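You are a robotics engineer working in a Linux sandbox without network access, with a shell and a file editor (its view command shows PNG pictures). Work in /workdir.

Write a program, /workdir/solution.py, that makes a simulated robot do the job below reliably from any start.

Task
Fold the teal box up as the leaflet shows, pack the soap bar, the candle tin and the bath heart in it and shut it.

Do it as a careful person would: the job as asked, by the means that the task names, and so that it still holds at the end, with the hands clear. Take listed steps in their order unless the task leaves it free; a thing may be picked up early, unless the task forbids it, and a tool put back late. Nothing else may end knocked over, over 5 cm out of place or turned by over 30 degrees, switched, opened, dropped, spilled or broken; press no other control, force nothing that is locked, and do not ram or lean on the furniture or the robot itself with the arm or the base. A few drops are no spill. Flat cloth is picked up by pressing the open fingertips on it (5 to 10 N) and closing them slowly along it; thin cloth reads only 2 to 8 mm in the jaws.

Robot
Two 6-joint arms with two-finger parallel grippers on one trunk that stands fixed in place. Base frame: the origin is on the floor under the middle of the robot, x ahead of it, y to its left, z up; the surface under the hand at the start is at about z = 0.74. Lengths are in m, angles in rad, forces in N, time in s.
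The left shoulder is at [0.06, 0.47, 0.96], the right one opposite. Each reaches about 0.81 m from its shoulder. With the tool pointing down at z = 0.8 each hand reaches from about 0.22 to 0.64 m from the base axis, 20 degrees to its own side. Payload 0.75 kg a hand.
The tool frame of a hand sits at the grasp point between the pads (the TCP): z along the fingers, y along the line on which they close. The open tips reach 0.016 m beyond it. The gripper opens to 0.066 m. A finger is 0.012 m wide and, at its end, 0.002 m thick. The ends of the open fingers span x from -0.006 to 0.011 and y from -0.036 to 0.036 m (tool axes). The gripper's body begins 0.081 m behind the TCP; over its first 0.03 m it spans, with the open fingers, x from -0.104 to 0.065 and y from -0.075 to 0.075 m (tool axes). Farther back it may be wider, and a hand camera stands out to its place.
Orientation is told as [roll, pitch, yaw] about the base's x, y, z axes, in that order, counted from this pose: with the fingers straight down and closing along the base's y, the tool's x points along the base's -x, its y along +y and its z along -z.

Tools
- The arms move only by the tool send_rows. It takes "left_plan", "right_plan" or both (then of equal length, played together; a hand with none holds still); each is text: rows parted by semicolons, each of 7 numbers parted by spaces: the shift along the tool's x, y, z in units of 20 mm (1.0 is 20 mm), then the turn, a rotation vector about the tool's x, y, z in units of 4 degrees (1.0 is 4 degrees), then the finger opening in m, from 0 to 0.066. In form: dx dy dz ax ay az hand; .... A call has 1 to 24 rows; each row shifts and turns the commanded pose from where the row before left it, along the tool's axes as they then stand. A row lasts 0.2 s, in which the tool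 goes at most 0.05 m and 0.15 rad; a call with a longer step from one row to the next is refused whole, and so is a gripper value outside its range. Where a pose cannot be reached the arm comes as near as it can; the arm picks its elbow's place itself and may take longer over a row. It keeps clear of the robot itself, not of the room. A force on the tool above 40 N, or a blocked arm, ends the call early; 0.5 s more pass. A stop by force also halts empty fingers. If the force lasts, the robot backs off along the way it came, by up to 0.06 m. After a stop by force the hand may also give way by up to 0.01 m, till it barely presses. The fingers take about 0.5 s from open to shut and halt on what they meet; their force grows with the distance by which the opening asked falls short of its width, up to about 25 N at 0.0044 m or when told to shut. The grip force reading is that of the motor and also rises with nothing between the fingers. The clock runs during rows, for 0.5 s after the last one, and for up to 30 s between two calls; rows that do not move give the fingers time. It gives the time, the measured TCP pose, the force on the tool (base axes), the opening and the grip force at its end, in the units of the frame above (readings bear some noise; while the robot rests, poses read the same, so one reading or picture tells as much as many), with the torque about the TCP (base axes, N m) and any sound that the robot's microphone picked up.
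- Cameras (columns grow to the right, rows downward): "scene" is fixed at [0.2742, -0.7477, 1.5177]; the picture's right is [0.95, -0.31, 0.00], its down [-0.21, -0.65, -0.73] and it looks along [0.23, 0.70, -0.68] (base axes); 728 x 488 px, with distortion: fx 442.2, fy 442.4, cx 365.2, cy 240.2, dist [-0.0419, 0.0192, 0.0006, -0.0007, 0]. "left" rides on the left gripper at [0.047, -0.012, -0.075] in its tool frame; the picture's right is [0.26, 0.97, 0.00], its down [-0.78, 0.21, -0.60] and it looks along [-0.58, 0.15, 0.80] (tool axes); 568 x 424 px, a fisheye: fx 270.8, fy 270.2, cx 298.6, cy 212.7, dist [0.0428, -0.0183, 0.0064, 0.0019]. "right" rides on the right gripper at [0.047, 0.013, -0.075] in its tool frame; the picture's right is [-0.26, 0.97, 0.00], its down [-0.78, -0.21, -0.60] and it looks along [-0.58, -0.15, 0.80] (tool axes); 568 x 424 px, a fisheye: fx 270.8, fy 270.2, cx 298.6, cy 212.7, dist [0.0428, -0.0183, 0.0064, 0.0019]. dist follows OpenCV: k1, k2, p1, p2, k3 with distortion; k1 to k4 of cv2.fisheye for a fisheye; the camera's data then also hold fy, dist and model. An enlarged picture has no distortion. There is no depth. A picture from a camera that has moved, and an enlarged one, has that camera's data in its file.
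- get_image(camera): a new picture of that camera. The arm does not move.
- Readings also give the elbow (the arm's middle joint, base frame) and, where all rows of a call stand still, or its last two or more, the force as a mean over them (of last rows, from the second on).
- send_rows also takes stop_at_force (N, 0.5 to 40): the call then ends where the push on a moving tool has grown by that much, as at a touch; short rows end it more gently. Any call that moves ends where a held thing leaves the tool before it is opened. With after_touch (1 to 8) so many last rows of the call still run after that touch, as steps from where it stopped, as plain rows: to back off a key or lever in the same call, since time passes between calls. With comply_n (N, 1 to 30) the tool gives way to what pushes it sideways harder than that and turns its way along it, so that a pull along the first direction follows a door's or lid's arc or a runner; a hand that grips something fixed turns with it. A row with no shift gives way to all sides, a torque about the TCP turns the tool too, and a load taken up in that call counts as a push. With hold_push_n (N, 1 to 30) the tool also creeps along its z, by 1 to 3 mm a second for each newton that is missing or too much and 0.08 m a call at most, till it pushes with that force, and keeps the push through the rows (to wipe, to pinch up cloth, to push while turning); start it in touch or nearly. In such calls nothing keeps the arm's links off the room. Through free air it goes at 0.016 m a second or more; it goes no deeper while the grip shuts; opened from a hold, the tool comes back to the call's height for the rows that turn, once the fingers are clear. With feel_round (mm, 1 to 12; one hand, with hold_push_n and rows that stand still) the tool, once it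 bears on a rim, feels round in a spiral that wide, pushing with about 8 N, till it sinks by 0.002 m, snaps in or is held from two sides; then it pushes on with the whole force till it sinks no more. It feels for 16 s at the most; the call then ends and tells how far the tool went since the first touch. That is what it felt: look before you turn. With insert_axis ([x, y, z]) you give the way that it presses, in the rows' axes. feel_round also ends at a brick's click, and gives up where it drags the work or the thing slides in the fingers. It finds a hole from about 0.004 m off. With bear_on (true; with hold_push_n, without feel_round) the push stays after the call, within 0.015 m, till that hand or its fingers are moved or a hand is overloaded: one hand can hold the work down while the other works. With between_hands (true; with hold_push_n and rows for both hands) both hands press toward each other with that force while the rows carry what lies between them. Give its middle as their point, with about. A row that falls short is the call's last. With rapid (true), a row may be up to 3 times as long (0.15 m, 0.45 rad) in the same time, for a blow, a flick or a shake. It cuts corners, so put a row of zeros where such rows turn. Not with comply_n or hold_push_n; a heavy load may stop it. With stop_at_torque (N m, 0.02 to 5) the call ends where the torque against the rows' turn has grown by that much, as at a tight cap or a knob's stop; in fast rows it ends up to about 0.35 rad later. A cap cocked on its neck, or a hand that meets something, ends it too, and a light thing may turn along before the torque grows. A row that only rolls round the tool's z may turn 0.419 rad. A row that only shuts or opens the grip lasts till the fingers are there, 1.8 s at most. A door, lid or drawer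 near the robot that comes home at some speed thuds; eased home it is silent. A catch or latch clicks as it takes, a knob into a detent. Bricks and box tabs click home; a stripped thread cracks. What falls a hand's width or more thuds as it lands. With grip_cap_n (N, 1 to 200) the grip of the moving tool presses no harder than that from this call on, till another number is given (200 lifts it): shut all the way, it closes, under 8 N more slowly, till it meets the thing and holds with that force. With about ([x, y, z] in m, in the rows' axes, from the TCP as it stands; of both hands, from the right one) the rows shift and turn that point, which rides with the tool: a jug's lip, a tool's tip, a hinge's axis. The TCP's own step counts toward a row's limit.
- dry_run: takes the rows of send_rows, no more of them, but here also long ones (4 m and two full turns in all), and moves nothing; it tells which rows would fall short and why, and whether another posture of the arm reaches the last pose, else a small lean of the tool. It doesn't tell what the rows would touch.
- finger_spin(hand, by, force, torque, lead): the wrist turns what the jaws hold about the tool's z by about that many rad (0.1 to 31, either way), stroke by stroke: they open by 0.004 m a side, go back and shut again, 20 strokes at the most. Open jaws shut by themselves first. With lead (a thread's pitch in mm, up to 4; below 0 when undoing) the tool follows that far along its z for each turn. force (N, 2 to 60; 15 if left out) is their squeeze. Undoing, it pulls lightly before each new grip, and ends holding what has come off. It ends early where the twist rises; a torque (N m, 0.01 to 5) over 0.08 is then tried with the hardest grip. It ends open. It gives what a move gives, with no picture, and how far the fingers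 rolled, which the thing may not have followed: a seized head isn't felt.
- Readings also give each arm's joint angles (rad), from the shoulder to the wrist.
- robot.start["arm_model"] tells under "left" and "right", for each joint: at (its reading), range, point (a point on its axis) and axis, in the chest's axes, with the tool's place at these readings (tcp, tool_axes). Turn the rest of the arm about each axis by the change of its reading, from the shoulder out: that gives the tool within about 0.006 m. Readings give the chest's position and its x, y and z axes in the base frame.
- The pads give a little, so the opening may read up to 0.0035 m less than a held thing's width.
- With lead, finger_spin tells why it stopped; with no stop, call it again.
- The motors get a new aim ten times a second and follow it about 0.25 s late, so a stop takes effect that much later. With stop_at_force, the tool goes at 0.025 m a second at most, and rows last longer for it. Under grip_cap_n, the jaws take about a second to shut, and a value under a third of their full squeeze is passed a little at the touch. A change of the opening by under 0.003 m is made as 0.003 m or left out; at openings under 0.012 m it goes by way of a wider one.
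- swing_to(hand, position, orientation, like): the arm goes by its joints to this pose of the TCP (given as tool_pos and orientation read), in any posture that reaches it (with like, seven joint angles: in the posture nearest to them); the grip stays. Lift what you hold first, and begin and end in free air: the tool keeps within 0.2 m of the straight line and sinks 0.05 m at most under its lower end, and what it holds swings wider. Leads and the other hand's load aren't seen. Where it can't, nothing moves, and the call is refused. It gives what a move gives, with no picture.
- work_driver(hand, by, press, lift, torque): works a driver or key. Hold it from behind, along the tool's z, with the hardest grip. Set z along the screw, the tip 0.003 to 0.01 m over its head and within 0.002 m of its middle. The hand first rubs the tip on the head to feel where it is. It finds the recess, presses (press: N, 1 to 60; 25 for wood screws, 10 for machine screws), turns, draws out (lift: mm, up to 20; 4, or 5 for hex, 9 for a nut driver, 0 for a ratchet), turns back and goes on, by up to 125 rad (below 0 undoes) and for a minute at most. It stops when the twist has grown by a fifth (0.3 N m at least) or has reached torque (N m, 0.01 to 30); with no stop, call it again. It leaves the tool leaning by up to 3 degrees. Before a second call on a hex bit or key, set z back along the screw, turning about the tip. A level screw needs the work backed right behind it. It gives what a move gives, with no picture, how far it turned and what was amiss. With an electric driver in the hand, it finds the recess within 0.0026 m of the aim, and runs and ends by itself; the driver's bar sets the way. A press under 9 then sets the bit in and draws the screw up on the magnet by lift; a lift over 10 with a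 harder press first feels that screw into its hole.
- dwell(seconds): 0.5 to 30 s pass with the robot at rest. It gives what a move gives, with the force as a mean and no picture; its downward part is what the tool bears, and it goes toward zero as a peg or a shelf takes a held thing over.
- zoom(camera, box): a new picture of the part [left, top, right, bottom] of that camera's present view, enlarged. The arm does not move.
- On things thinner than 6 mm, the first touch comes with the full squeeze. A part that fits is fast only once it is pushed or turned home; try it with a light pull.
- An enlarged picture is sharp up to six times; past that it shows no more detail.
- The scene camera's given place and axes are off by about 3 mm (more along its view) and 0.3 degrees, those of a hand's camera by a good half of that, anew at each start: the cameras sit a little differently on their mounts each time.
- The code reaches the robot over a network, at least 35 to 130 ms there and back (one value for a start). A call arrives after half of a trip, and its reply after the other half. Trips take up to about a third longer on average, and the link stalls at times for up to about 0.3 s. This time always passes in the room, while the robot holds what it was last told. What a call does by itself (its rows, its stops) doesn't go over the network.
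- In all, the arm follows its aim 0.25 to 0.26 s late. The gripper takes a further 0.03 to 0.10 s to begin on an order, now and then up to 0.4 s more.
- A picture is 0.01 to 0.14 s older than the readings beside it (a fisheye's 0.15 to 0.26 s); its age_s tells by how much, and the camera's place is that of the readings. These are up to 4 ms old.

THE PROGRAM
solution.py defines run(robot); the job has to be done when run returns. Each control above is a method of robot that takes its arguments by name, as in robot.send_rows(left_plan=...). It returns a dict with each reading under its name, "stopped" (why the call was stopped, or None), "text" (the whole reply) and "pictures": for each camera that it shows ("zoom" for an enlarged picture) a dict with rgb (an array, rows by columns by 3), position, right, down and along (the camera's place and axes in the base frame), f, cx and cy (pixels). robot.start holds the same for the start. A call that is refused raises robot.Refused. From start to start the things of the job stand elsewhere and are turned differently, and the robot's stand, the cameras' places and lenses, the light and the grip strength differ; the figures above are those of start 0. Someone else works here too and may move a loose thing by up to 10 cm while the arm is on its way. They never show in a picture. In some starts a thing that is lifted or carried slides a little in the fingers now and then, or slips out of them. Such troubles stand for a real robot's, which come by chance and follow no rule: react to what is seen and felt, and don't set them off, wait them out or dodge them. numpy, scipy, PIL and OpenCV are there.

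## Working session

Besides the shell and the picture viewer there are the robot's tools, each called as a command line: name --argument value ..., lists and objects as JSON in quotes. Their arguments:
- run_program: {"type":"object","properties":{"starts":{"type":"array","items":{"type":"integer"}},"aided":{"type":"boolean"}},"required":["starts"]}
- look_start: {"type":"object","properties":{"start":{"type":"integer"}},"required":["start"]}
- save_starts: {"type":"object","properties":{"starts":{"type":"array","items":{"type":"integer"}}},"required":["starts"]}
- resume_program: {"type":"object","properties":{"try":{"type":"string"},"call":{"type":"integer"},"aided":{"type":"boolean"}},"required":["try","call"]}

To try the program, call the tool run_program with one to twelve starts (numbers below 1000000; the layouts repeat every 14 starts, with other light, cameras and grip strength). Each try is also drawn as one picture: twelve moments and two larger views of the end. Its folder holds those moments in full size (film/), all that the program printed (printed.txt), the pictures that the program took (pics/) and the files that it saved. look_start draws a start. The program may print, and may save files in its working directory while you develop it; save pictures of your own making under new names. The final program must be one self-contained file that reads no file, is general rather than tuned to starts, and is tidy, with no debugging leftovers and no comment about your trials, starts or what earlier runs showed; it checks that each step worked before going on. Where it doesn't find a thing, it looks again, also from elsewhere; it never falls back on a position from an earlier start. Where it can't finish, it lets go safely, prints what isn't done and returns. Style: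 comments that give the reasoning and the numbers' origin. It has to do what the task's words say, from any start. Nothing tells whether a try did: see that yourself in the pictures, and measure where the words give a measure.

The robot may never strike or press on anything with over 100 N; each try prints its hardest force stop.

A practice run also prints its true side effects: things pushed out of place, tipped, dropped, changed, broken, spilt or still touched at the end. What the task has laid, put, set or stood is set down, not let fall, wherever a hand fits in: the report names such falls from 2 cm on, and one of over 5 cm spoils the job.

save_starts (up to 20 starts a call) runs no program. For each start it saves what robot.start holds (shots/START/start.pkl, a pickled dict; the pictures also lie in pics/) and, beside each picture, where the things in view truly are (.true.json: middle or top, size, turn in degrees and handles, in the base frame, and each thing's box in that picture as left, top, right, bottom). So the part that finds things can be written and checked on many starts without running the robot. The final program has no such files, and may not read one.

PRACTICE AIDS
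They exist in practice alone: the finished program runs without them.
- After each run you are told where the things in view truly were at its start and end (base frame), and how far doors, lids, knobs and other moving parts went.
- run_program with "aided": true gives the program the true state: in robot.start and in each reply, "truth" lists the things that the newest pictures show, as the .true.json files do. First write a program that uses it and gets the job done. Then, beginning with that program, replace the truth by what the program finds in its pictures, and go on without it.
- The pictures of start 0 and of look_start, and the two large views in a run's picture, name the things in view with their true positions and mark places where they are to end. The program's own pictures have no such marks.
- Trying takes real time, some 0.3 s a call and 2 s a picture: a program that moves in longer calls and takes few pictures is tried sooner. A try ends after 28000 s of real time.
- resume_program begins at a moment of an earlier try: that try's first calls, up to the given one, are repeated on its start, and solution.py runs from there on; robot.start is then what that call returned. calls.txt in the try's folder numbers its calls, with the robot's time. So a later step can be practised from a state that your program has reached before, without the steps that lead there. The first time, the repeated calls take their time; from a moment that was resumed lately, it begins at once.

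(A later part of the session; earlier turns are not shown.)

```bash
cd /workdir && cat new/c_vision.py
```

```text
# ---------------------------------------------------------------- pictures

def disc(radius):
    return cv2.getStructuringElement(cv2.MORPH_ELLIPSE, (2 * radius + 1,) * 2)


def thick(mask, radius):
    """A mask without its thin parts."""
    return cv2.morphologyEx(mask.astype(np.uint8), cv2.MORPH_OPEN, disc(radius))


def sample(image, pixels):
    """An image's values at an array of pixels; 0 outside."""
    flat = pixels.reshape(-1, 2).astype(np.float32)
    rows = np.vstack([flat, np.zeros((-len(flat) % 1000, 2), np.float32)]).reshape(-1, 1000, 2)
    values = cv2.remap(image.astype(np.float32, copy=False), rows, None, cv2.INTER_LINEAR)
    return values.ravel()[:len(flat)].reshape(pixels.shape[:-1])


def camera_on(tool, lens, mount):
    """A hand camera's place, from its nominal place on the tool and the error of its mount."""
    return Pose(tool.p + tool.R @ (lens.p + mount[:3]), tool.R @ turn(mount[3:]) @ lens.R)


def corrected(camera, error):
    return Pose(camera.p + error[:3], turn(error[3:]) @ camera.R)


class View:
    """A picture with its camera, sorted by colour."""

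    def __init__(self, name, picture, arm=None):
        self.name, self.fisheye, self.dist = name, picture['model'] == 'fisheye', np.array(picture['dist'])
        self.focal, self.centre = np.array([picture['f'], picture['fy']]), np.array([picture['cx'], picture['cy']])
        self.told = self.camera = Pose(np.array(picture['position']),
                                       np.array([picture['right'], picture['down'], picture['along']]).T)
        if arm:
            tool = arm.reading
            self.q, self.lens = arm.q, Pose(tool.R.T @ (self.told.p - tool.p), tool.R.T @ self.told.R)
        rgb = cv2.GaussianBlur(picture['rgb'].astype(np.float32), (0, 0), 0.7)
        # The table is the large, bright and nearly grey part of every picture, so it gives the white balance.
        light = rgb.mean(-1)
        grey = np.ptp(rgb, axis=-1) < 0.25 * light
        self.rgb = rgb / np.median(rgb[grey & (light > 0.75 * np.percentile(light[grey], 90))], axis=0)
        self.light = self.rgb.mean(-1)
        self.cyan = self.rgb[..., 1:].mean(-1) - self.rgb[..., 0]
        # This ratio is 0 on the table, about 0.5 on teal in light and in shade, and below 0 on the brown cut edges.
        tint = self.cyan / (self.light + 0.06)
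        self.teal = np.clip(tint / 0.37, 0, 1)
        self.table = (np.abs(tint) < 0.12) & (self.light > 0.55)
        # Fingers, arms, the gifts and the lid's print tell nothing about the box.
        solid = self.teal > 0.6
        foreign = thick(~solid & (~self.table | binary_fill_holes(solid)), 3)
        self.known = 1 - cv2.dilate(foreign, disc(3)).astype(np.float32)

    def posed(self, rig):
        """Put the camera where the calibration says."""
        if self.name == 'scene':
            self.camera = corrected(self.told, rig.scene_error)
        else:
            arm = rig.arms[self.name]
            self.camera = camera_on(arm.chain.pose(self.q + arm.offset), self.lens, arm.mount)
        return self

    def project(self, points, camera=None):
        camera, d = camera or self.camera, self.dist
        x, y, z = np.moveaxis((points - camera.p) @ camera.R, -1, 0)
        if self.fisheye:
            r = np.hypot(x, y) + 1e-12
            angle = np.arctan2(r, z)
            s = np.minimum(angle, 1.6) ** 2
            k = angle * (1 + s * (d[0] + s * (d[1] + s * (d[2] + s * d[3])))) / r
            x, y = x * k, y * k
        else:
            x, y = x / np.maximum(z, 1e-3), y / np.maximum(z, 1e-3)
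            s = np.minimum(x * x + y * y, 2.)
            k = 1 + s * (d[0] + s * (d[1] + s * d[4]))
            x, y = x * k + 2 * d[2] * x * y + d[3] * (s + 2 * x * x), y * k + d[2] * (s + 2 * y * y) + 2 * d[3] * x * y
        return np.stack([x, y], -1) * self.focal + self.centre

    def votes(self, blur):
        """+1 on teal, -1 on the table, 0 on all else."""
        return cv2.GaussianBlur((2 * self.teal - 1) * self.known, (0, 0), blur)

    def ignore(self, outline):
        for image in (self.known, self.light):
            cv2.fillPoly(image, [np.round(self.project(outline)).astype(np.int32)], 0)


# ---------------------------------------------------------------- following the box

RIM_FROM, RIM_TO, RIM_OUT, RIM_PANEL, RIM_CUT = rim_pieces(0.02)    # short enough to stay straight in a fisheye


def draw_box(view, box, corner, size, scale):
    """A part of the view as it should look: 255 on the box's teal faces, 0 on its cut edges and round it."""
    origins, axes = map(np.array, zip(*box.frames.values()))
    eye = np.einsum('kij,ki->kj', axes, view.camera.p - origins)
    a, b = (origins[RIM_PANEL] + np.einsum('nij,nj->ni', axes[RIM_PANEL], end) for end in (RIM_FROM, RIM_TO))
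    near = (axes[:, :, 2] * HALF * np.sign(eye[:, 2:]))[RIM_PANEL]
    edges = (view.project(np.stack([a + near, b + near, b - near, a - near], 1)) - corner + 0.5) * scale - 0.5
    edges = np.round(edges * 16).astype(np.int32)
    facing = ((eye[RIM_PANEL] - RIM_FROM) * RIM_OUT).sum(1) > 0
    cut = facing & RIM_CUT
    # A cut edge is hidden where the line from it to the camera goes through a panel.
    middle = np.einsum('kij,nki->nkj', axes, (a + b)[cut, None] / 2 - origins)
    part = middle[..., 2] / (middle[..., 2] - eye[:, 2])
    hit = middle + part[..., None] * (eye - middle)
    inside = ((hit > PANEL_LOW) & (hit < PANEL_HIGH))[..., :2].all(-1)
    hidden = ((part > 0) & (part < 1) & (np.abs(middle[..., 2]) > 0.001) & inside).any(1)
    image = np.zeros((int(size[1] * scale), int(size[0] * scale)), np.uint8)
    for number in range(len(PANELS)):
        cv2.fillPoly(image, [edges[RIM_PANEL == number, 0]], 255, shift=4)
    for quads, value in ((edges[facing & ~RIM_CUT], 255), (edges[cut][~hidden], 0)):
        for quad in quads:
            cv2.fillConvexPoly(image, quad, value, shift=4)
    return image


def silhouette(view, box):
    return draw_box(view, box, 0, view.teal.shape[::-1], 1) > 0


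def wrongness(views, box):
    """The share of the box's visible area in which model and pictures disagree over more than a few pixels."""
    wrong = area = 0
    for view in views:
        drawn, seen = silhouette(view, box), view.teal > 0.5
        wrong += (thick(drawn != seen, 2) * view.known).sum()
        area += ((drawn | seen) * view.known).sum()
    return wrong / (area + 2000)


class Comparison:
    """Compares drawings of the box with the views round its believed place, `coarse` pixels to a cell."""

    def __init__(self, views, box, coarse):
        self.coarse, self.parts = coarse, []
        for view in views:
            pixels = view.project(box.corners())
            corner = np.maximum(pixels.min(0) - 16 * coarse, 0).astype(int)
            size = (np.minimum(pixels.max(0) + 16 * coarse, view.teal.shape[::-1]) - corner).astype(int) // 4 * 4
            if size.min() >= 16:
                window = np.s_[corner[1]:corner[1] + size[1], corner[0]:corner[0] + size[0]]
                self.parts.append((view, corner, size, *(self.cells(x[window], size) for x in (view.teal, view.known))))

    def cells(self, image, size):
        return cv2.resize(image, tuple(size // self.coarse), interpolation=cv2.INTER_AREA).astype(np.float32)

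    def errors(self, box):
        errors = [np.zeros(1)]
        for view, corner, size, teal, known in self.parts:
            drawn = self.cells(draw_box(view, box, corner, size, 2 / self.coarse), size) / 255
            errors.append(cv2.GaussianBlur((drawn - teal) * known, (0, 0), 1.2).ravel())
        return np.concatenate(errors) * self.coarse

    def cost(self, box):
        return np.square(self.errors(box)).sum()


def fit_box(views, box, doubts):
    """Gauss-Newton, coarse to fine, for the pose and for the creases in `doubts` (how far off each may be)."""
    names = list(doubts)
    x = first = np.r_[box.pose, [box[name] for name in names]]
    # What the pictures do not show stays as believed; one doubt's worth of change weighs as much as 3 wrong pixels.
    prior = 3 / np.r_[0.01, 0.01, 0.06, list(doubts.values())] ** 2

    def model(x):
        return Box(x[:3], {**box.angles, **dict(zip(names, x[3:]))})

    for coarse in (4, 2, 1):
        comparison = Comparison(views, model(x), coarse)
        # Each of these steps moves the box's outline by about a cell.
        step = coarse * np.r_[0.0008, 0.0008, 0.004, [0.4 if name in ('back', 'lid') else 1.5 for name in names]]

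        def cost(x):
            return comparison.cost(model(x)) + prior @ (x - first) ** 2

        for _ in range(8):
            J = np.array([comparison.errors(model(x + d)) - comparison.errors(model(x - d)) for d in np.diag(step)]) / 2
            change = step * np.linalg.solve(J @ J.T + np.diag(prior * step ** 2),
                                            J @ comparison.errors(model(x)) + prior * step * (x - first))
            costs = [cost(x - k * change) for k in (0, 0.5, 1, 2)]
            x = x - (0, 0.5, 1, 2)[np.argmin(costs)] * change
            if costs[0] - min(costs) < 1:
                break
    return model(x)


def scan_creases(views, box, names):
    """Try each of these creases through its whole range, since a fold may have taken or not."""
    comparison = Comparison(views, box, 2)
    for name in names:
        low, step = (-60 if 'ear' in name else 0), (3 if name in ('back', 'lid') else 5)
        box = min((box.folded({name: angle}) for angle in np.r_[box[name], low:125:step]),
                  key=lambda trial: comparison.cost(trial) + 0.2 * abs(trial[name] - box[name]))
    return box


def search_box(views, box, reach, twist):
    """The pose within `reach` (m) and `twist` (degrees) that puts most of the box on teal."""
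    votes = [view.votes(3) for view in views]
    shape = box.placed([0, 0, 0])
    points = np.array([shape.at(name, *1000 * (low + (high - low) * [a, b, 0])[:2])
                       for name, low, high in zip(PANELS, PANEL_LOW, PANEL_HIGH)
                       for a, b in itertools.product((0.15, 0.5, 0.85), repeat=2)])
    pose = box.pose
    for reach, step, twist, twist_step in ((reach, 0.02, twist, 8), (0.02, 0.004, 8, 2)):
        shifts = np.array(list(itertools.product(np.arange(-reach, reach + 1e-6, step), repeat=2))) + pose[:2]
        found = []
        for yaw in pose[2] + np.radians(np.arange(-twist, twist + 1, twist_step)):
            placed = points @ turn(UP * yaw).T + np.c_[shifts, np.zeros(len(shifts))][:, None]
            score = sum(sample(image, view.project(placed)).sum(1) for view, image in zip(views, votes))
            found.append((score.max(), *shifts[score.argmax()], yaw))
        pose = max(found)[1:]
    return box.placed(pose)


# ---------------------------------------------------------------- calibration

def blank_outline():
    """Points along the flat blank's upper edge, with their outward directions."""
    start, end, out, _, _ = rim_pieces(0.005)
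    points = (start + end) / 2
    outlines = [(panel.outline[:, :2] * 1000).astype(np.float32) for panel in PANELS.values()]
    free = [all(cv2.pointPolygonTest(outline, tuple(probe[:2]), False) < 0 for outline in outlines)
            for probe in (points + out * 0.006) * 1000]
    return points[free] + UP * HALF, out[free]


def find_edges(view, pixels, normals, reach):
    """Along each normal the point where teal gives way to the table, and whether there is a clear one."""
    steps = np.arange(-reach - 3, reach + 3.1, 0.5)
    probes = pixels[:, None] + normals[:, None] * steps[:, None]
    profile = sample(view.cyan, probes)
    fall = profile[:, :-8] - profile[:, 8:]
    start = np.clip(fall.argmax(1), 2, fall.shape[1] - 3) - 2
    window = np.take_along_axis(profile, start[:, None] + np.arange(13), 1)
    high, low = window[:, :1], window[:, -1:]
    share = np.clip((window - low) / np.maximum(high - low, 0.01), 0, 1).sum(1)
    edges = pixels + normals * (steps[start] + 0.5 * share - 0.25)[:, None]
    beyond = sample(view.light, edges[:, None] + normals[:, None] * np.arange(2, 10)[:, None]).max(1)
    in_picture = (sample(np.ones_like(view.light), probes) > 0.99).all(1)
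    return edges, in_picture & ((high - low > 0.1) & (low < 0.4 * high))[:, 0] & (beyond > 0.55)


class Sighting(NamedTuple):
    view: View
    camera: Pose           # relative to the blank
    weight: np.ndarray     # makes the error of that pose one of unit variance
    support: int           # outline points that fit


def sight_blank(view, box):
    """Where the camera is relative to the flat blank, from its outline; None if that does not fit."""
    origin, R = box.frames['floor']
    points, out = blank_outline()
    points, out = points @ R.T + origin, out @ R.T
    error = np.zeros(6)
    for reach in (16, 10, 6, 4, 3):
        camera = corrected(view.camera, error)
        pixels = view.project(points, camera)
        along = view.project(points + np.cross(UP, out) * 0.001, camera) - pixels
        normals = along[:, ::-1] * [-1, 1] / (np.linalg.norm(along, axis=1)[:, None] + 1e-12)
        edges, clear = find_edges(view, pixels, normals, reach)
        if clear.sum() < 30:
            return None

        def residuals(error):
            off = view.project(points[clear], corrected(view.camera, error)) - edges[clear]
            return np.r_[(off * normals[clear]).sum(1), error[:3] / 0.02, error[3:] / 0.1]

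        fit = least_squares(residuals, error, loss='cauchy', f_scale=max(0.5, reach / 6))
        error = fit.x
    support = int((np.abs(fit.fun[:-6]) < 0.7).sum())
    if support < max(60, 0.8 * clear.sum()):
        return None
    # Edges are good to 0.6 pixels; besides, a hand bends by about 0.5 mm and 0.13 degrees from pose to pose.
    to_blank = np.kron(np.eye(2), R.T)
    variance = to_blank @ np.linalg.inv(fit.jac.T @ fit.jac) @ to_blank.T * 0.6 ** 2
    variance += np.diag([0.0005] * 3 + [0.0022] * 3) ** 2 * (view.name != 'scene')
    camera = corrected(view.camera, error)
    return Sighting(view, Pose(R.T @ (camera.p - origin), R.T @ camera.R),
                    np.linalg.cholesky(np.linalg.inv(variance)).T, support)


def adjust(rig, sightings):
    """Fit the joints' offsets and the cameras' errors to all sightings. Gives the blank and the sightings' misfits."""
    # The errors to expect: joint offsets and camera mount of each arm, then the scene camera's place.
    arm_spread = np.r_[np.radians([1.2, 0.5, 0.5, 3, 1.2, 2.5]), 0.0015, 0.0015, 0.0025, [0.003] * 3]
    spread = np.r_[arm_spread, arm_spread, [0.004] * 3, [0.005] * 3]

    def residuals(x):
        origin, R, parts = np.r_[x[30:32], TABLE + HALF], turn(UP * x[32]), [x[:30] / spread]
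        for view, seen, weight, _ in sightings:
            if view.name == 'scene':
                camera = corrected(view.told, x[24:30])
            else:
                offset, mount = x[:24].reshape(2, 2, 6)[HANDS.index(view.name)]
                camera = camera_on(rig.arms[view.name].chain.pose(view.q + offset), view.lens, mount)
            parts.append(weight @ np.r_[R.T @ (camera.p - origin) - seen.p, turn_of(R.T @ camera.R @ seen.R.T)])
        return np.concatenate(parts)

    left, right = rig.arms['left'], rig.arms['right']
    camera, seen = sightings[0].view.posed(rig).camera, sightings[0].camera
    R = camera.R @ seen.R.T
    start = np.r_[left.offset, left.mount, right.offset, right.mount, rig.scene_error,
                  (camera.p - R @ seen.p)[:2], np.arctan2(R[1, 0], R[0, 0])]
    fit = least_squares(residuals, start, loss='soft_l1', f_scale=2., x_scale=np.r_[spread, 0.003, 0.003, 0.01],
                        max_nfev=25)
    left.offset, left.mount, right.offset, right.mount, rig.scene_error = fit.x[:30].reshape(5, 6)
    return Box(fit.x[30:]), np.sqrt(np.square(fit.fun[30:]).reshape(-1, 6).mean(1))


# ---------------------------------------------------------------- the other things on the table

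CELL = 0.002
GRID = np.stack(np.meshgrid(np.arange(0.1, 0.82, CELL), np.arange(-0.68, 0.68, CELL), [TABLE], indexing='ij'), -1)[:, :, 0]


class Gift(NamedTuple):
    width: float       # between the jaws
    length: float
    height: float
    radius: float      # of the circle round it
    spot: tuple        # its place on the box's floor: mm towards the robot, mm towards the lid
    across: bool       # whether the jaws close across the box there


# The spots leave room for the fingers, and 14 mm along the walls for the wings and the flap to come down.
GIFTS = {'soap bar': Gift(0.050, 0.075, 0.024, 0.044, (-33, 22), False),
         'candle tin': Gift(0.052, 0.052, 0.027, 0.027, (42, 22), False),
         'bath heart': Gift(0.044, 0.046, 0.022, 0.028, (0, -42), True)}


class Find(NamedTuple):
    point: np.ndarray     # on the table, under the gift's middle
    lines: list           # along which the jaws can close on it
    range: float          # from the camera that saw it


def from_above(view, image, height):
    """An image laid on the grid, `height` over the table; 0 where it is seen at less than 30 degrees."""
    points = GRID + UP * height
    steep = np.linalg.norm(points - view.camera.p, axis=-1) < 2 * (view.camera.p[2] - TABLE - height)
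    return sample(image, view.project(points)) * steep


def find_coloured(view, name):
    """The orange soap or the pink heart: a patch of that colour and size with table or box all round it."""
    gift, (red, green, blue) = GIFTS[name], np.moveaxis(view.rgb, -1, 0)
    if name == 'soap bar':
        colour = (red - blue > 0.22 * red + 0.02) & (green - blue > 0.25 * (red - blue))
    else:
        colour = (red - green > 0.2 * red + 0.02) & (blue > green)
    colour = thick(colour, 2)
    # Only the footprint is covered both when the picture is laid on the table and when on the gift's top.
    low, high = from_above(view, colour, 0.001) > 0.5, from_above(view, colour, gift.height - 0.001) > 0.5
    ground = from_above(view, view.table | (view.teal > 0.5), 0.001) > 0.5
    count, labels = cv2.connectedComponents(low.astype(np.uint8))
    lines = np.array([[*cos_sin(angle), 0] for angle in range(0, 180, 3)])
    for label in range(1, count):
        patch = labels == label
        points = GRID[patch & high]
        if not 0.55 < len(points) * CELL ** 2 / (gift.width * gift.length) < 1.4:
            continue
        border = (cv2.dilate(patch.astype(np.uint8), disc(6)) > cv2.dilate(patch.astype(np.uint8), disc(3)))
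        middle = points.mean(0)
        along, aside = (points - middle) @ lines.T, (points - middle) @ np.cross(UP, lines).T
        # A good grip is narrow, and the 12 mm wide pads meet the gift where it sticks out most.
        width, at_pads = np.ptp(along, axis=0), np.ptp(along * (np.abs(aside) < 0.005), axis=0)
        cost = width + 2 * (width - at_pads)
        best = cost.argmin()
        fits = abs(width[best] + CELL - gift.width) < 0.008 and abs(np.ptp(aside[:, best]) - gift.length) < 0.011
        if fits and ground[border].mean() > 0.6:
            good = [k for k in range(len(lines))
                    if cost[k] < cost[best] + 0.002 and cost[k] == np.roll(cost, 7 - k)[:15].min()]
            return Find(middle, list(lines[good]), np.linalg.norm(middle - view.camera.p))
    return None


def find_tin(view):
    """The tin mirrors its surroundings and has no colour of its own, so look for the circle of its lid."""
    gift = GIFTS['candle tin']
    pixels = view.project(GRID + UP * gift.height)
    channels = [np.log(sample(view.rgb[..., k], pixels) + 0.1) for k in (0, 2)]
    slopes = [np.gradient(cv2.GaussianBlur(channel, (0, 0), 0.6)) for channel in channels]
    score, radius = 0, gift.width / 2 / CELL - 0.3
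    for c, s in map(cos_sin, range(0, 360, 15)):
        # An edge that runs along the circle counts for it, up to a step of 5 % a cell; one across it counts against.
        radial, tangential = (np.minimum(sum(np.abs(a * dx + b * dy) for dx, dy in slopes) / 0.1, 1)
                              for a, b in ((c, s), (-s, c)))
        shift = np.float32([[1, 0, -radius * s], [0, 1, -radius * c]])
        score = score + cv2.warpAffine(radial - tangential, shift, radial.shape[::-1]) / 24
    # Within the circle lies the pale label.
    pale = (np.ptp(view.rgb, axis=-1) < 0.3 * view.light) & (view.light > 0.5)
    score *= cv2.blur(from_above(view, pale, gift.height), (11, 11)) > 0.6
    i, j = np.unravel_index(score.argmax(), score.shape)
    if score[i, j] < 0.36:
        return None
    peak = np.s_[max(i - 2, 0):i + 3, max(j - 2, 0):j + 3]
    weights = np.maximum(score[peak] - 0.6 * score[i, j], 0)
    middle = np.average(GRID[peak].reshape(-1, 3), 0, weights.ravel())
    return Find(middle, [np.r_[cos_sin(angle), 0] for angle in range(0, 180, 30)],
                np.linalg.norm(middle - view.camera.p))


def find_gift(view, name):
    return find_tin(view) if name == 'candle tin' else find_coloured(view, name)


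class Leaflet:
    """A card on an easel, 0.42 by 0.3 m, that leans back by 28 degrees; given by the middle of its lower edge."""
    SIZE = np.array([0.21, 0.3])

    def __init__(self, x, y, yaw):
        self.foot = np.array([x, y, TABLE])
        c, s = cos_sin(28)
        self.axes = turn(UP * yaw) @ np.array([[0, 1, 0], [s, 0, c], [-c, 0, s]]).T     # along, up the card, out of it

    def points(self, along, up):
        return self.foot + np.multiply.outer(along, self.axes[:, 0]) + np.multiply.outer(up, self.axes[:, 1])

    def outline(self):
        """With 3 cm to spare sideways, in short pieces for the fisheye's sake."""
        corners = np.array([[-1.15, 0], [1.15, 0], [1.15, 1.05], [-1.15, 1.05], [-1.15, 0]]) * self.SIZE
        return self.points(*np.vstack(np.linspace(corners[:-1], corners[1:], 8, axis=1)).T)

    def distance(self, points):
        local = (points - self.foot) @ self.axes
        local[..., 0] = np.abs(local[..., 0])
        return np.linalg.norm(np.maximum(local - np.r_[self.SIZE + 0.01, 0], 0), axis=-1)


def find_leaflet(views, box):
    """The leaflet's drawings are teal too: find the leaning plane on which they coincide in all the views."""
    maps = []
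    for view in views:
        free = view.known * (1 - cv2.dilate(silhouette(view, box).astype(np.uint8), disc(8)))
        maps.append((cv2.GaussianBlur(view.teal, (0, 0), 1.5) * free, free))
    along, up = np.meshgrid(np.arange(-0.4, 0.4, 0.008), np.arange(0.01, 0.3, 0.008))

    def agreement(x, yaw):
        points = Leaflet(x, 0, yaw).points(along, up)
        teal, free = np.sum([[sample(image, view.project(points)) for image in pair]
                             for view, pair in zip(views, maps)], 0)
        # Pairs of views that both show teal at a point count for the plane, pairs that differ against it.
        return (teal * np.maximum(teal - 0.7, 0) - 0.5 * teal * (free - teal)), points

    x, yaw = 0.64, 0.
    for reach, twist, count in ((0.2, 0.35, 21), (0.02, 0.05, 7)):
        x, yaw = max(itertools.product(x + np.linspace(-reach, reach, count), yaw + np.linspace(-twist, twist, count // 2 | 1)),
                     key=lambda plane: agreement(*plane)[0].sum())
    score, points = agreement(x, yaw)
    if (score > 0.5).sum() < 40:
        return None
    middle = Leaflet(x, 0, yaw).points(np.percentile(along[score > 0.5], [2, 98]).mean(), 0.)
    return Leaflet(*middle[:2], yaw)


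def table_map(views):
    """Over the grid: how far it is to the nearest cell that is not seen to be table."""
    votes = 0
    for view in views:
        # The robot is dark and may hide either; only the coloured floor and walls speak against the table.
        coloured = (view.cyan < -0.15 * view.light - 0.02) & (view.light > 0.2)
        votes += from_above(view, (view.table & (view.light > 0.7) | (view.teal > 0.5)) * 1. - coloured, 0)
    table = binary_fill_holes(cv2.GaussianBlur(votes, (0, 0), 3) > 0.3)
    return cv2.distanceTransform(np.pad(table, 1).astype(np.uint8), cv2.DIST_L2, 5)[1:-1, 1:-1] * CELL
```

```bash
cd /workdir && cat new/d_planning.py
```

```text
# ---------------------------------------------------------------- planning

# From arm_model: shoulder to elbow, elbow to wrist, wrist to TCP, and the angle of the upper arm's kink.
UPPER_ARM, FOREARM, HAND, KINK = 0.3058, 0.300, 0.200, 0.1958
# Balls (x, y, z, radius in the tool's axes) round a shut finger, and round the gripper's body and camera.
FINGER = np.array([[3, 2, 8, 7], [3, 5, -8, 11], [2, 9, -28, 17], [1, 13, -54, 26]]) / 1000
BODY = np.array([[0, -55, -98, 22], [0, -18, -98, 22], [0, 18, -98, 22], [0, 55, -98, 22], [0, 0, -140, 44],
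                 [0, 0, -190, 38], [-85, 16, -103, 30], [-85, -16, -103, 30], [-45, 0, -112, 26],
                 [47, 0, -80, 18]]) / 1000
FINGERS, BULK = np.s_[:8], np.s_[8:]
STAND = 0.175, 0.833     # the robot's own base plate overhangs the table up to this x, and is this high
LEANS = range(-45, 46, 5)


def shoulder(hand):
    return np.array([0.06, 0.47 * SIGN[hand], 0.96])


class Reach:
    """An arm along a path: its joint angles in closed form (elbow up, wrist down) and balls round hand and forearm."""

    def __init__(self, hand, path, held=0.):
        p, R, gap = (np.array([pose[k] for pose in path]) for k in range(3))
        wrist = p - HAND * R[:, :, 2]
        x, y, z = (wrist - shoulder(hand)).T
        self.stretch = np.sqrt(x * x + y * y + z * z)
        d = np.clip(self.stretch, 0.1, UPPER_ARM + FOREARM - 1e-5)
        heading, slope = np.arctan2(y, x), np.arctan2(np.hypot(x, y), z)
        upper = slope - np.arccos((UPPER_ARM ** 2 + d * d - FOREARM ** 2) / (2 * UPPER_ARM * d))
        fore = slope + np.arccos((FOREARM ** 2 + d * d - UPPER_ARM ** 2) / (2 * FOREARM * d))
        M = np.einsum('nji,njk->nik', Rotation.from_euler('ZY', np.c_[heading, fore]).as_matrix(), R)
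        s = -SIGN[hand]
        self.q = np.c_[s * heading, upper - KINK, fore - upper + KINK, s * np.arctan2(M[:, 1, 2], M[:, 0, 2]),
                       np.arccos(np.clip(M[:, 2, 2], -1, 1)), s * np.arctan2(M[:, 2, 1], -M[:, 2, 0])]
        elbow = shoulder(hand) + UPPER_ARM * np.c_[np.sin(upper) * np.cos(heading), np.sin(upper) * np.sin(heading),
                                                   np.cos(upper)]
        balls = np.tile(np.vstack([FINGER, FINGER * [1, -1, 1, 1], BODY] + [[0, 0, 0, held]] * (held > 0)),
                        (len(p), 1, 1))
        balls[:, FINGERS, 1] += np.outer(gap / 2, np.repeat([1, -1], 4))
        forearm = wrist[:, None] + np.array([0.17, 0.34, 0.5, 0.7])[:, None] * (elbow - wrist)[:, None]
        self.centres = np.concatenate([p[:, None] + np.einsum('nij,nkj->nki', R, balls[..., :3]), forearm], 1)
        self.radii = np.r_[balls[0, :, 3], [0.036] * 4]

    def gap(self, distance, part=np.s_[:]):
        """At each pose, the least room to something that is given by its distance function."""
        return (distance(self.centres[:, part]) - self.radii[part]).min(1)

    def gap_to_arm(self, arm):
        """The least room to another arm, wherever each is on its path."""
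        apart = cdist(self.centres.reshape(-1, 3), arm.centres.reshape(-1, 3))
        return (apart - np.tile(self.radii, len(self.q))[:, None] - np.tile(arm.radii, len(arm.q))).min()


def from_table(points):
    return points[..., 2] - TABLE


def from_stand(points):
    return np.linalg.norm(np.maximum(points[..., ::2] - STAND, 0), axis=-1)


def worry(margin):
    """0 with a margin of 1 or more; it grows as the margin shrinks, and leaps where the limit is passed."""
    return max(0, 1 - margin) ** 2 + 5 * (margin < 0)


def finger_ways(hand, point, leans=(0, 10, 20, 30, 40, 50, 58)):
    """Ways to point shut fingers at a point, each with how much it is disliked: upright and unrolled is best."""
    ahead = compass(point - shoulder(hand))
    return [(lean / 150 + abs(roll) / 1000, pointing(ahead + aside, lean, roll)) for lean in leans
            for aside in ((-40, -20, 0, 20, 40) if lean else (-30, 0, 30)) for roll in (0, 90, -90, 160, -160)]


class Option(NamedTuple):
    dislike: float
    path: list       # some poses that stand for the whole move
    choice: object


class Planner:
    """Chooses among ways to do a move, and routes through the air, with what is known of the table."""

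    def __init__(self, rig):
        self.rig, self.arms = rig, rig.arms
        self.box = Box([0.4, 0, 0])
        self.leaflet = None
        self.gifts = {}       # name: Find

    def from_leaflet(self, points):
        return self.leaflet.distance(points) if self.leaflet else np.ones(points.shape[:-1])

    def from_gifts(self, points, leave_out=()):
        nearest = np.ones(points.shape[:-1])
        for name in self.gifts.keys() - set(leave_out):
            offset, gift = points - self.gifts[name].point, GIFTS[name]
            beyond = np.linalg.norm(offset[..., :2], axis=-1) - gift.radius, offset[..., 2] - gift.height
            nearest = np.minimum(nearest, np.hypot(*np.maximum(beyond, 0)))
        return nearest

    def margins(self, hand, path, box=None, touch=(), avoid=None):
        """How far a path keeps from each limit: 1 is ample, 0 is at the limit. The fingers may meet `touch`."""
        arm, box = Reach(hand, path), box or self.box
        q = np.degrees(arm.q)
        lying = [name for name in PANELS if box.axes(name)[2, 2] > 0.95]
        margins = {
            'stretched arm': (0.600 - arm.stretch.max()) / 0.025,
            'straight wrist': (q[:, 4].min() - 12) / 14,
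            'bent wrist': (121 - q[:, 4].max()) / 10,
            'rolled wrist': (170 - np.abs(q[:, [3, 5]]).max()) / 20,
            'wrist flip': (150 - np.abs(np.diff(q, axis=0)).max(initial=0)) / 60,
            'shoulder': (67 - q[:, 1].max()) / 8,
            'table': (arm.gap(from_table, BULK).min() - 0.003) / 0.015,
            # The robot's own guard against touching itself reckons with open fingers.
            'stand': (Reach(hand, [pose.opened(OPEN) for pose in path]).gap(from_stand).min() - 0.010) / 0.02,
            'leaflet': (arm.gap(self.from_leaflet).min() - 0.005) / 0.02,
            'gifts': (arm.gap(lambda x: self.from_gifts(x, touch)).min() + 0.002) / 0.008,
            'box': (arm.gap(box.distance, BULK).min() - 0.003) / 0.015,
            'box at fingers': (arm.gap(lambda x: box.distance(x, [*lying, *touch]), FINGERS).min() + 0.001) / 0.008}
        if avoid:
            margins['other arm'] = (arm.gap_to_arm(Reach(other(hand), avoid)) - 0.012) / 0.025
        return margins

    def cost(self, hand, option, *limits, **named):
        return option.dislike + sum(map(worry, self.margins(hand, option.path, *limits, **named).values()))

    def best(self, hand, options, *limits, **named):
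        return min(options, key=lambda option: self.cost(hand, option, *limits, **named)).choice

    def best_pair(self, hand, options, helpers, box=None, touch=(), helper_touch=()):
        """A choice for one hand and one for the other that keep clear of each other."""
        lists = []
        for who, candidates, may_touch in ((hand, options, touch), (other(hand), helpers, helper_touch)):
            ranked = sorted(((self.cost(who, x, box, may_touch), x) for x in candidates), key=lambda x: x[0])
            lists.append([(cost, Reach(who, option.path), option.choice) for cost, option in ranked[:60]])
        a, b = min(itertools.product(*lists),
                   key=lambda x: x[0][0] + x[1][0] + worry((x[0][1].gap_to_arm(x[1][1]) - 0.012) / 0.025))
        return a[2], b[2]

    def home(self, hand):
        """High over the box's end, with the camera looking along the box between the open fingers."""
        over_lid = self.box.axes('floor')[1, 1] * SIGN[hand] > 0
        y, z = (0.21, 1.0) if not over_lid else (0.28, 1.0) if self.box['back'] < 20 else (0.38, 1.05)
        return Pose(np.array([0.36, y * SIGN[hand], z]), pointing(-80 * SIGN[hand], 5), OPEN)

    def joint_line(self, start, goal):
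        """Poses for both hands from one pair to another, straight in joint space."""
        q = {hand: Reach(hand, [start[hand], goal[hand]]).q for hand in HANDS}
        parts = np.linspace(0, 1, int(max(np.abs(b - a).max() for a, b in q.values()) / 0.09) + 2)[1:-1]
        return {hand: [(goal[hand] if np.allclose(a, b) else self.arms[hand].chain.pose(a + (b - a) * part))
                       .opened(start[hand].gap + (goal[hand].gap - start[hand].gap) * part) for part in parts]
                + [goal[hand]] for hand, (a, b) in q.items()}

    def room(self, paths, moving, held):
        """At each step: the room between the hands, and from each moving hand to all else."""
        left, right = arms = [Reach(hand, paths[hand], held * (hand in moving)) for hand in HANDS]
        between = np.linalg.norm(left.centres[:, :, None] - right.centres[:, None], axis=-1)
        rooms = [(between - left.radii[:, None] - right.radii).min((1, 2)) - 0.012]
        for hand, arm in zip(HANDS, arms):
            if hand in moving:
                rooms += [arm.gap(from_stand) - 0.008, arm.gap(self.from_leaflet) - 0.008, arm.gap(from_table),
                          arm.gap(self.from_gifts), arm.gap(self.box.distance)]
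        return np.array(rooms).T

    def detours(self, now, end, moving):
        """Lists of stops on the way from one pair of poses to another, the simplest first."""
        yield []
        for hand in moving:
            yield [{**now, hand: end[hand]}]
        for height in (0.13, 0.18, 0.24):
            yield [{**poses, **{hand: poses[hand].above(max(0, TABLE + height - poses[hand].p[2])) for hand in moving}}
                   for poses in (now, end)]
        homes = {hand: self.home(hand).opened(now[hand].gap) for hand in moving}
        for hand in moving:
            yield [{**now, hand: homes[hand]}, {**end, hand: homes[hand]}]
        yield [{**now, **homes}]
        for shift in itertools.product((0, 0.08, -0.08, 0.16), (0, 0.1, -0.1), (0.04, 0.1, 0.16)):
            yield [{**now, **{hand: now[hand].towards(end[hand], 0.5).moved(np.multiply(shift, [1, SIGN[hand], 1]))
                              for hand in moving}}]

    def route(self, goals, held=0.):
        """The first route that keeps 6 mm clear of everything, or as clear as its ends allow; else the clearest."""
        now = {hand: arm.goal() for hand, arm in self.arms.items()}
        end, moving, routes = {**now, **goals}, list(goals), []
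        for stops in self.detours(now, end, moving):
            if any(Reach(hand, [stop[hand]]).stretch[0] > 0.6 for stop in stops for hand in moving):
                continue
            legs = [self.joint_line(a, b) for a, b in zip([now] + stops, stops + [end])]
            paths = {hand: [now[hand]] + [pose for leg in legs for pose in leg[hand]] for hand in HANDS}
            room = self.room(paths, moving, held)
            points = np.array([[pose.p for pose in paths[hand]] for hand in moving])
            from_start, from_end = (np.linalg.norm(points - points[:, [k]], axis=-1).min(0)[:, None] for k in (0, -1))
            wanted = np.minimum(0.006, np.minimum(room[0] + 0.3 * from_start, room[-1] + 0.3 * from_end))
            routes.append(((wanted - room).max(), legs))
            if routes[-1][0] < 0.002:
                break
        return min(routes, key=lambda route: route[0])
```

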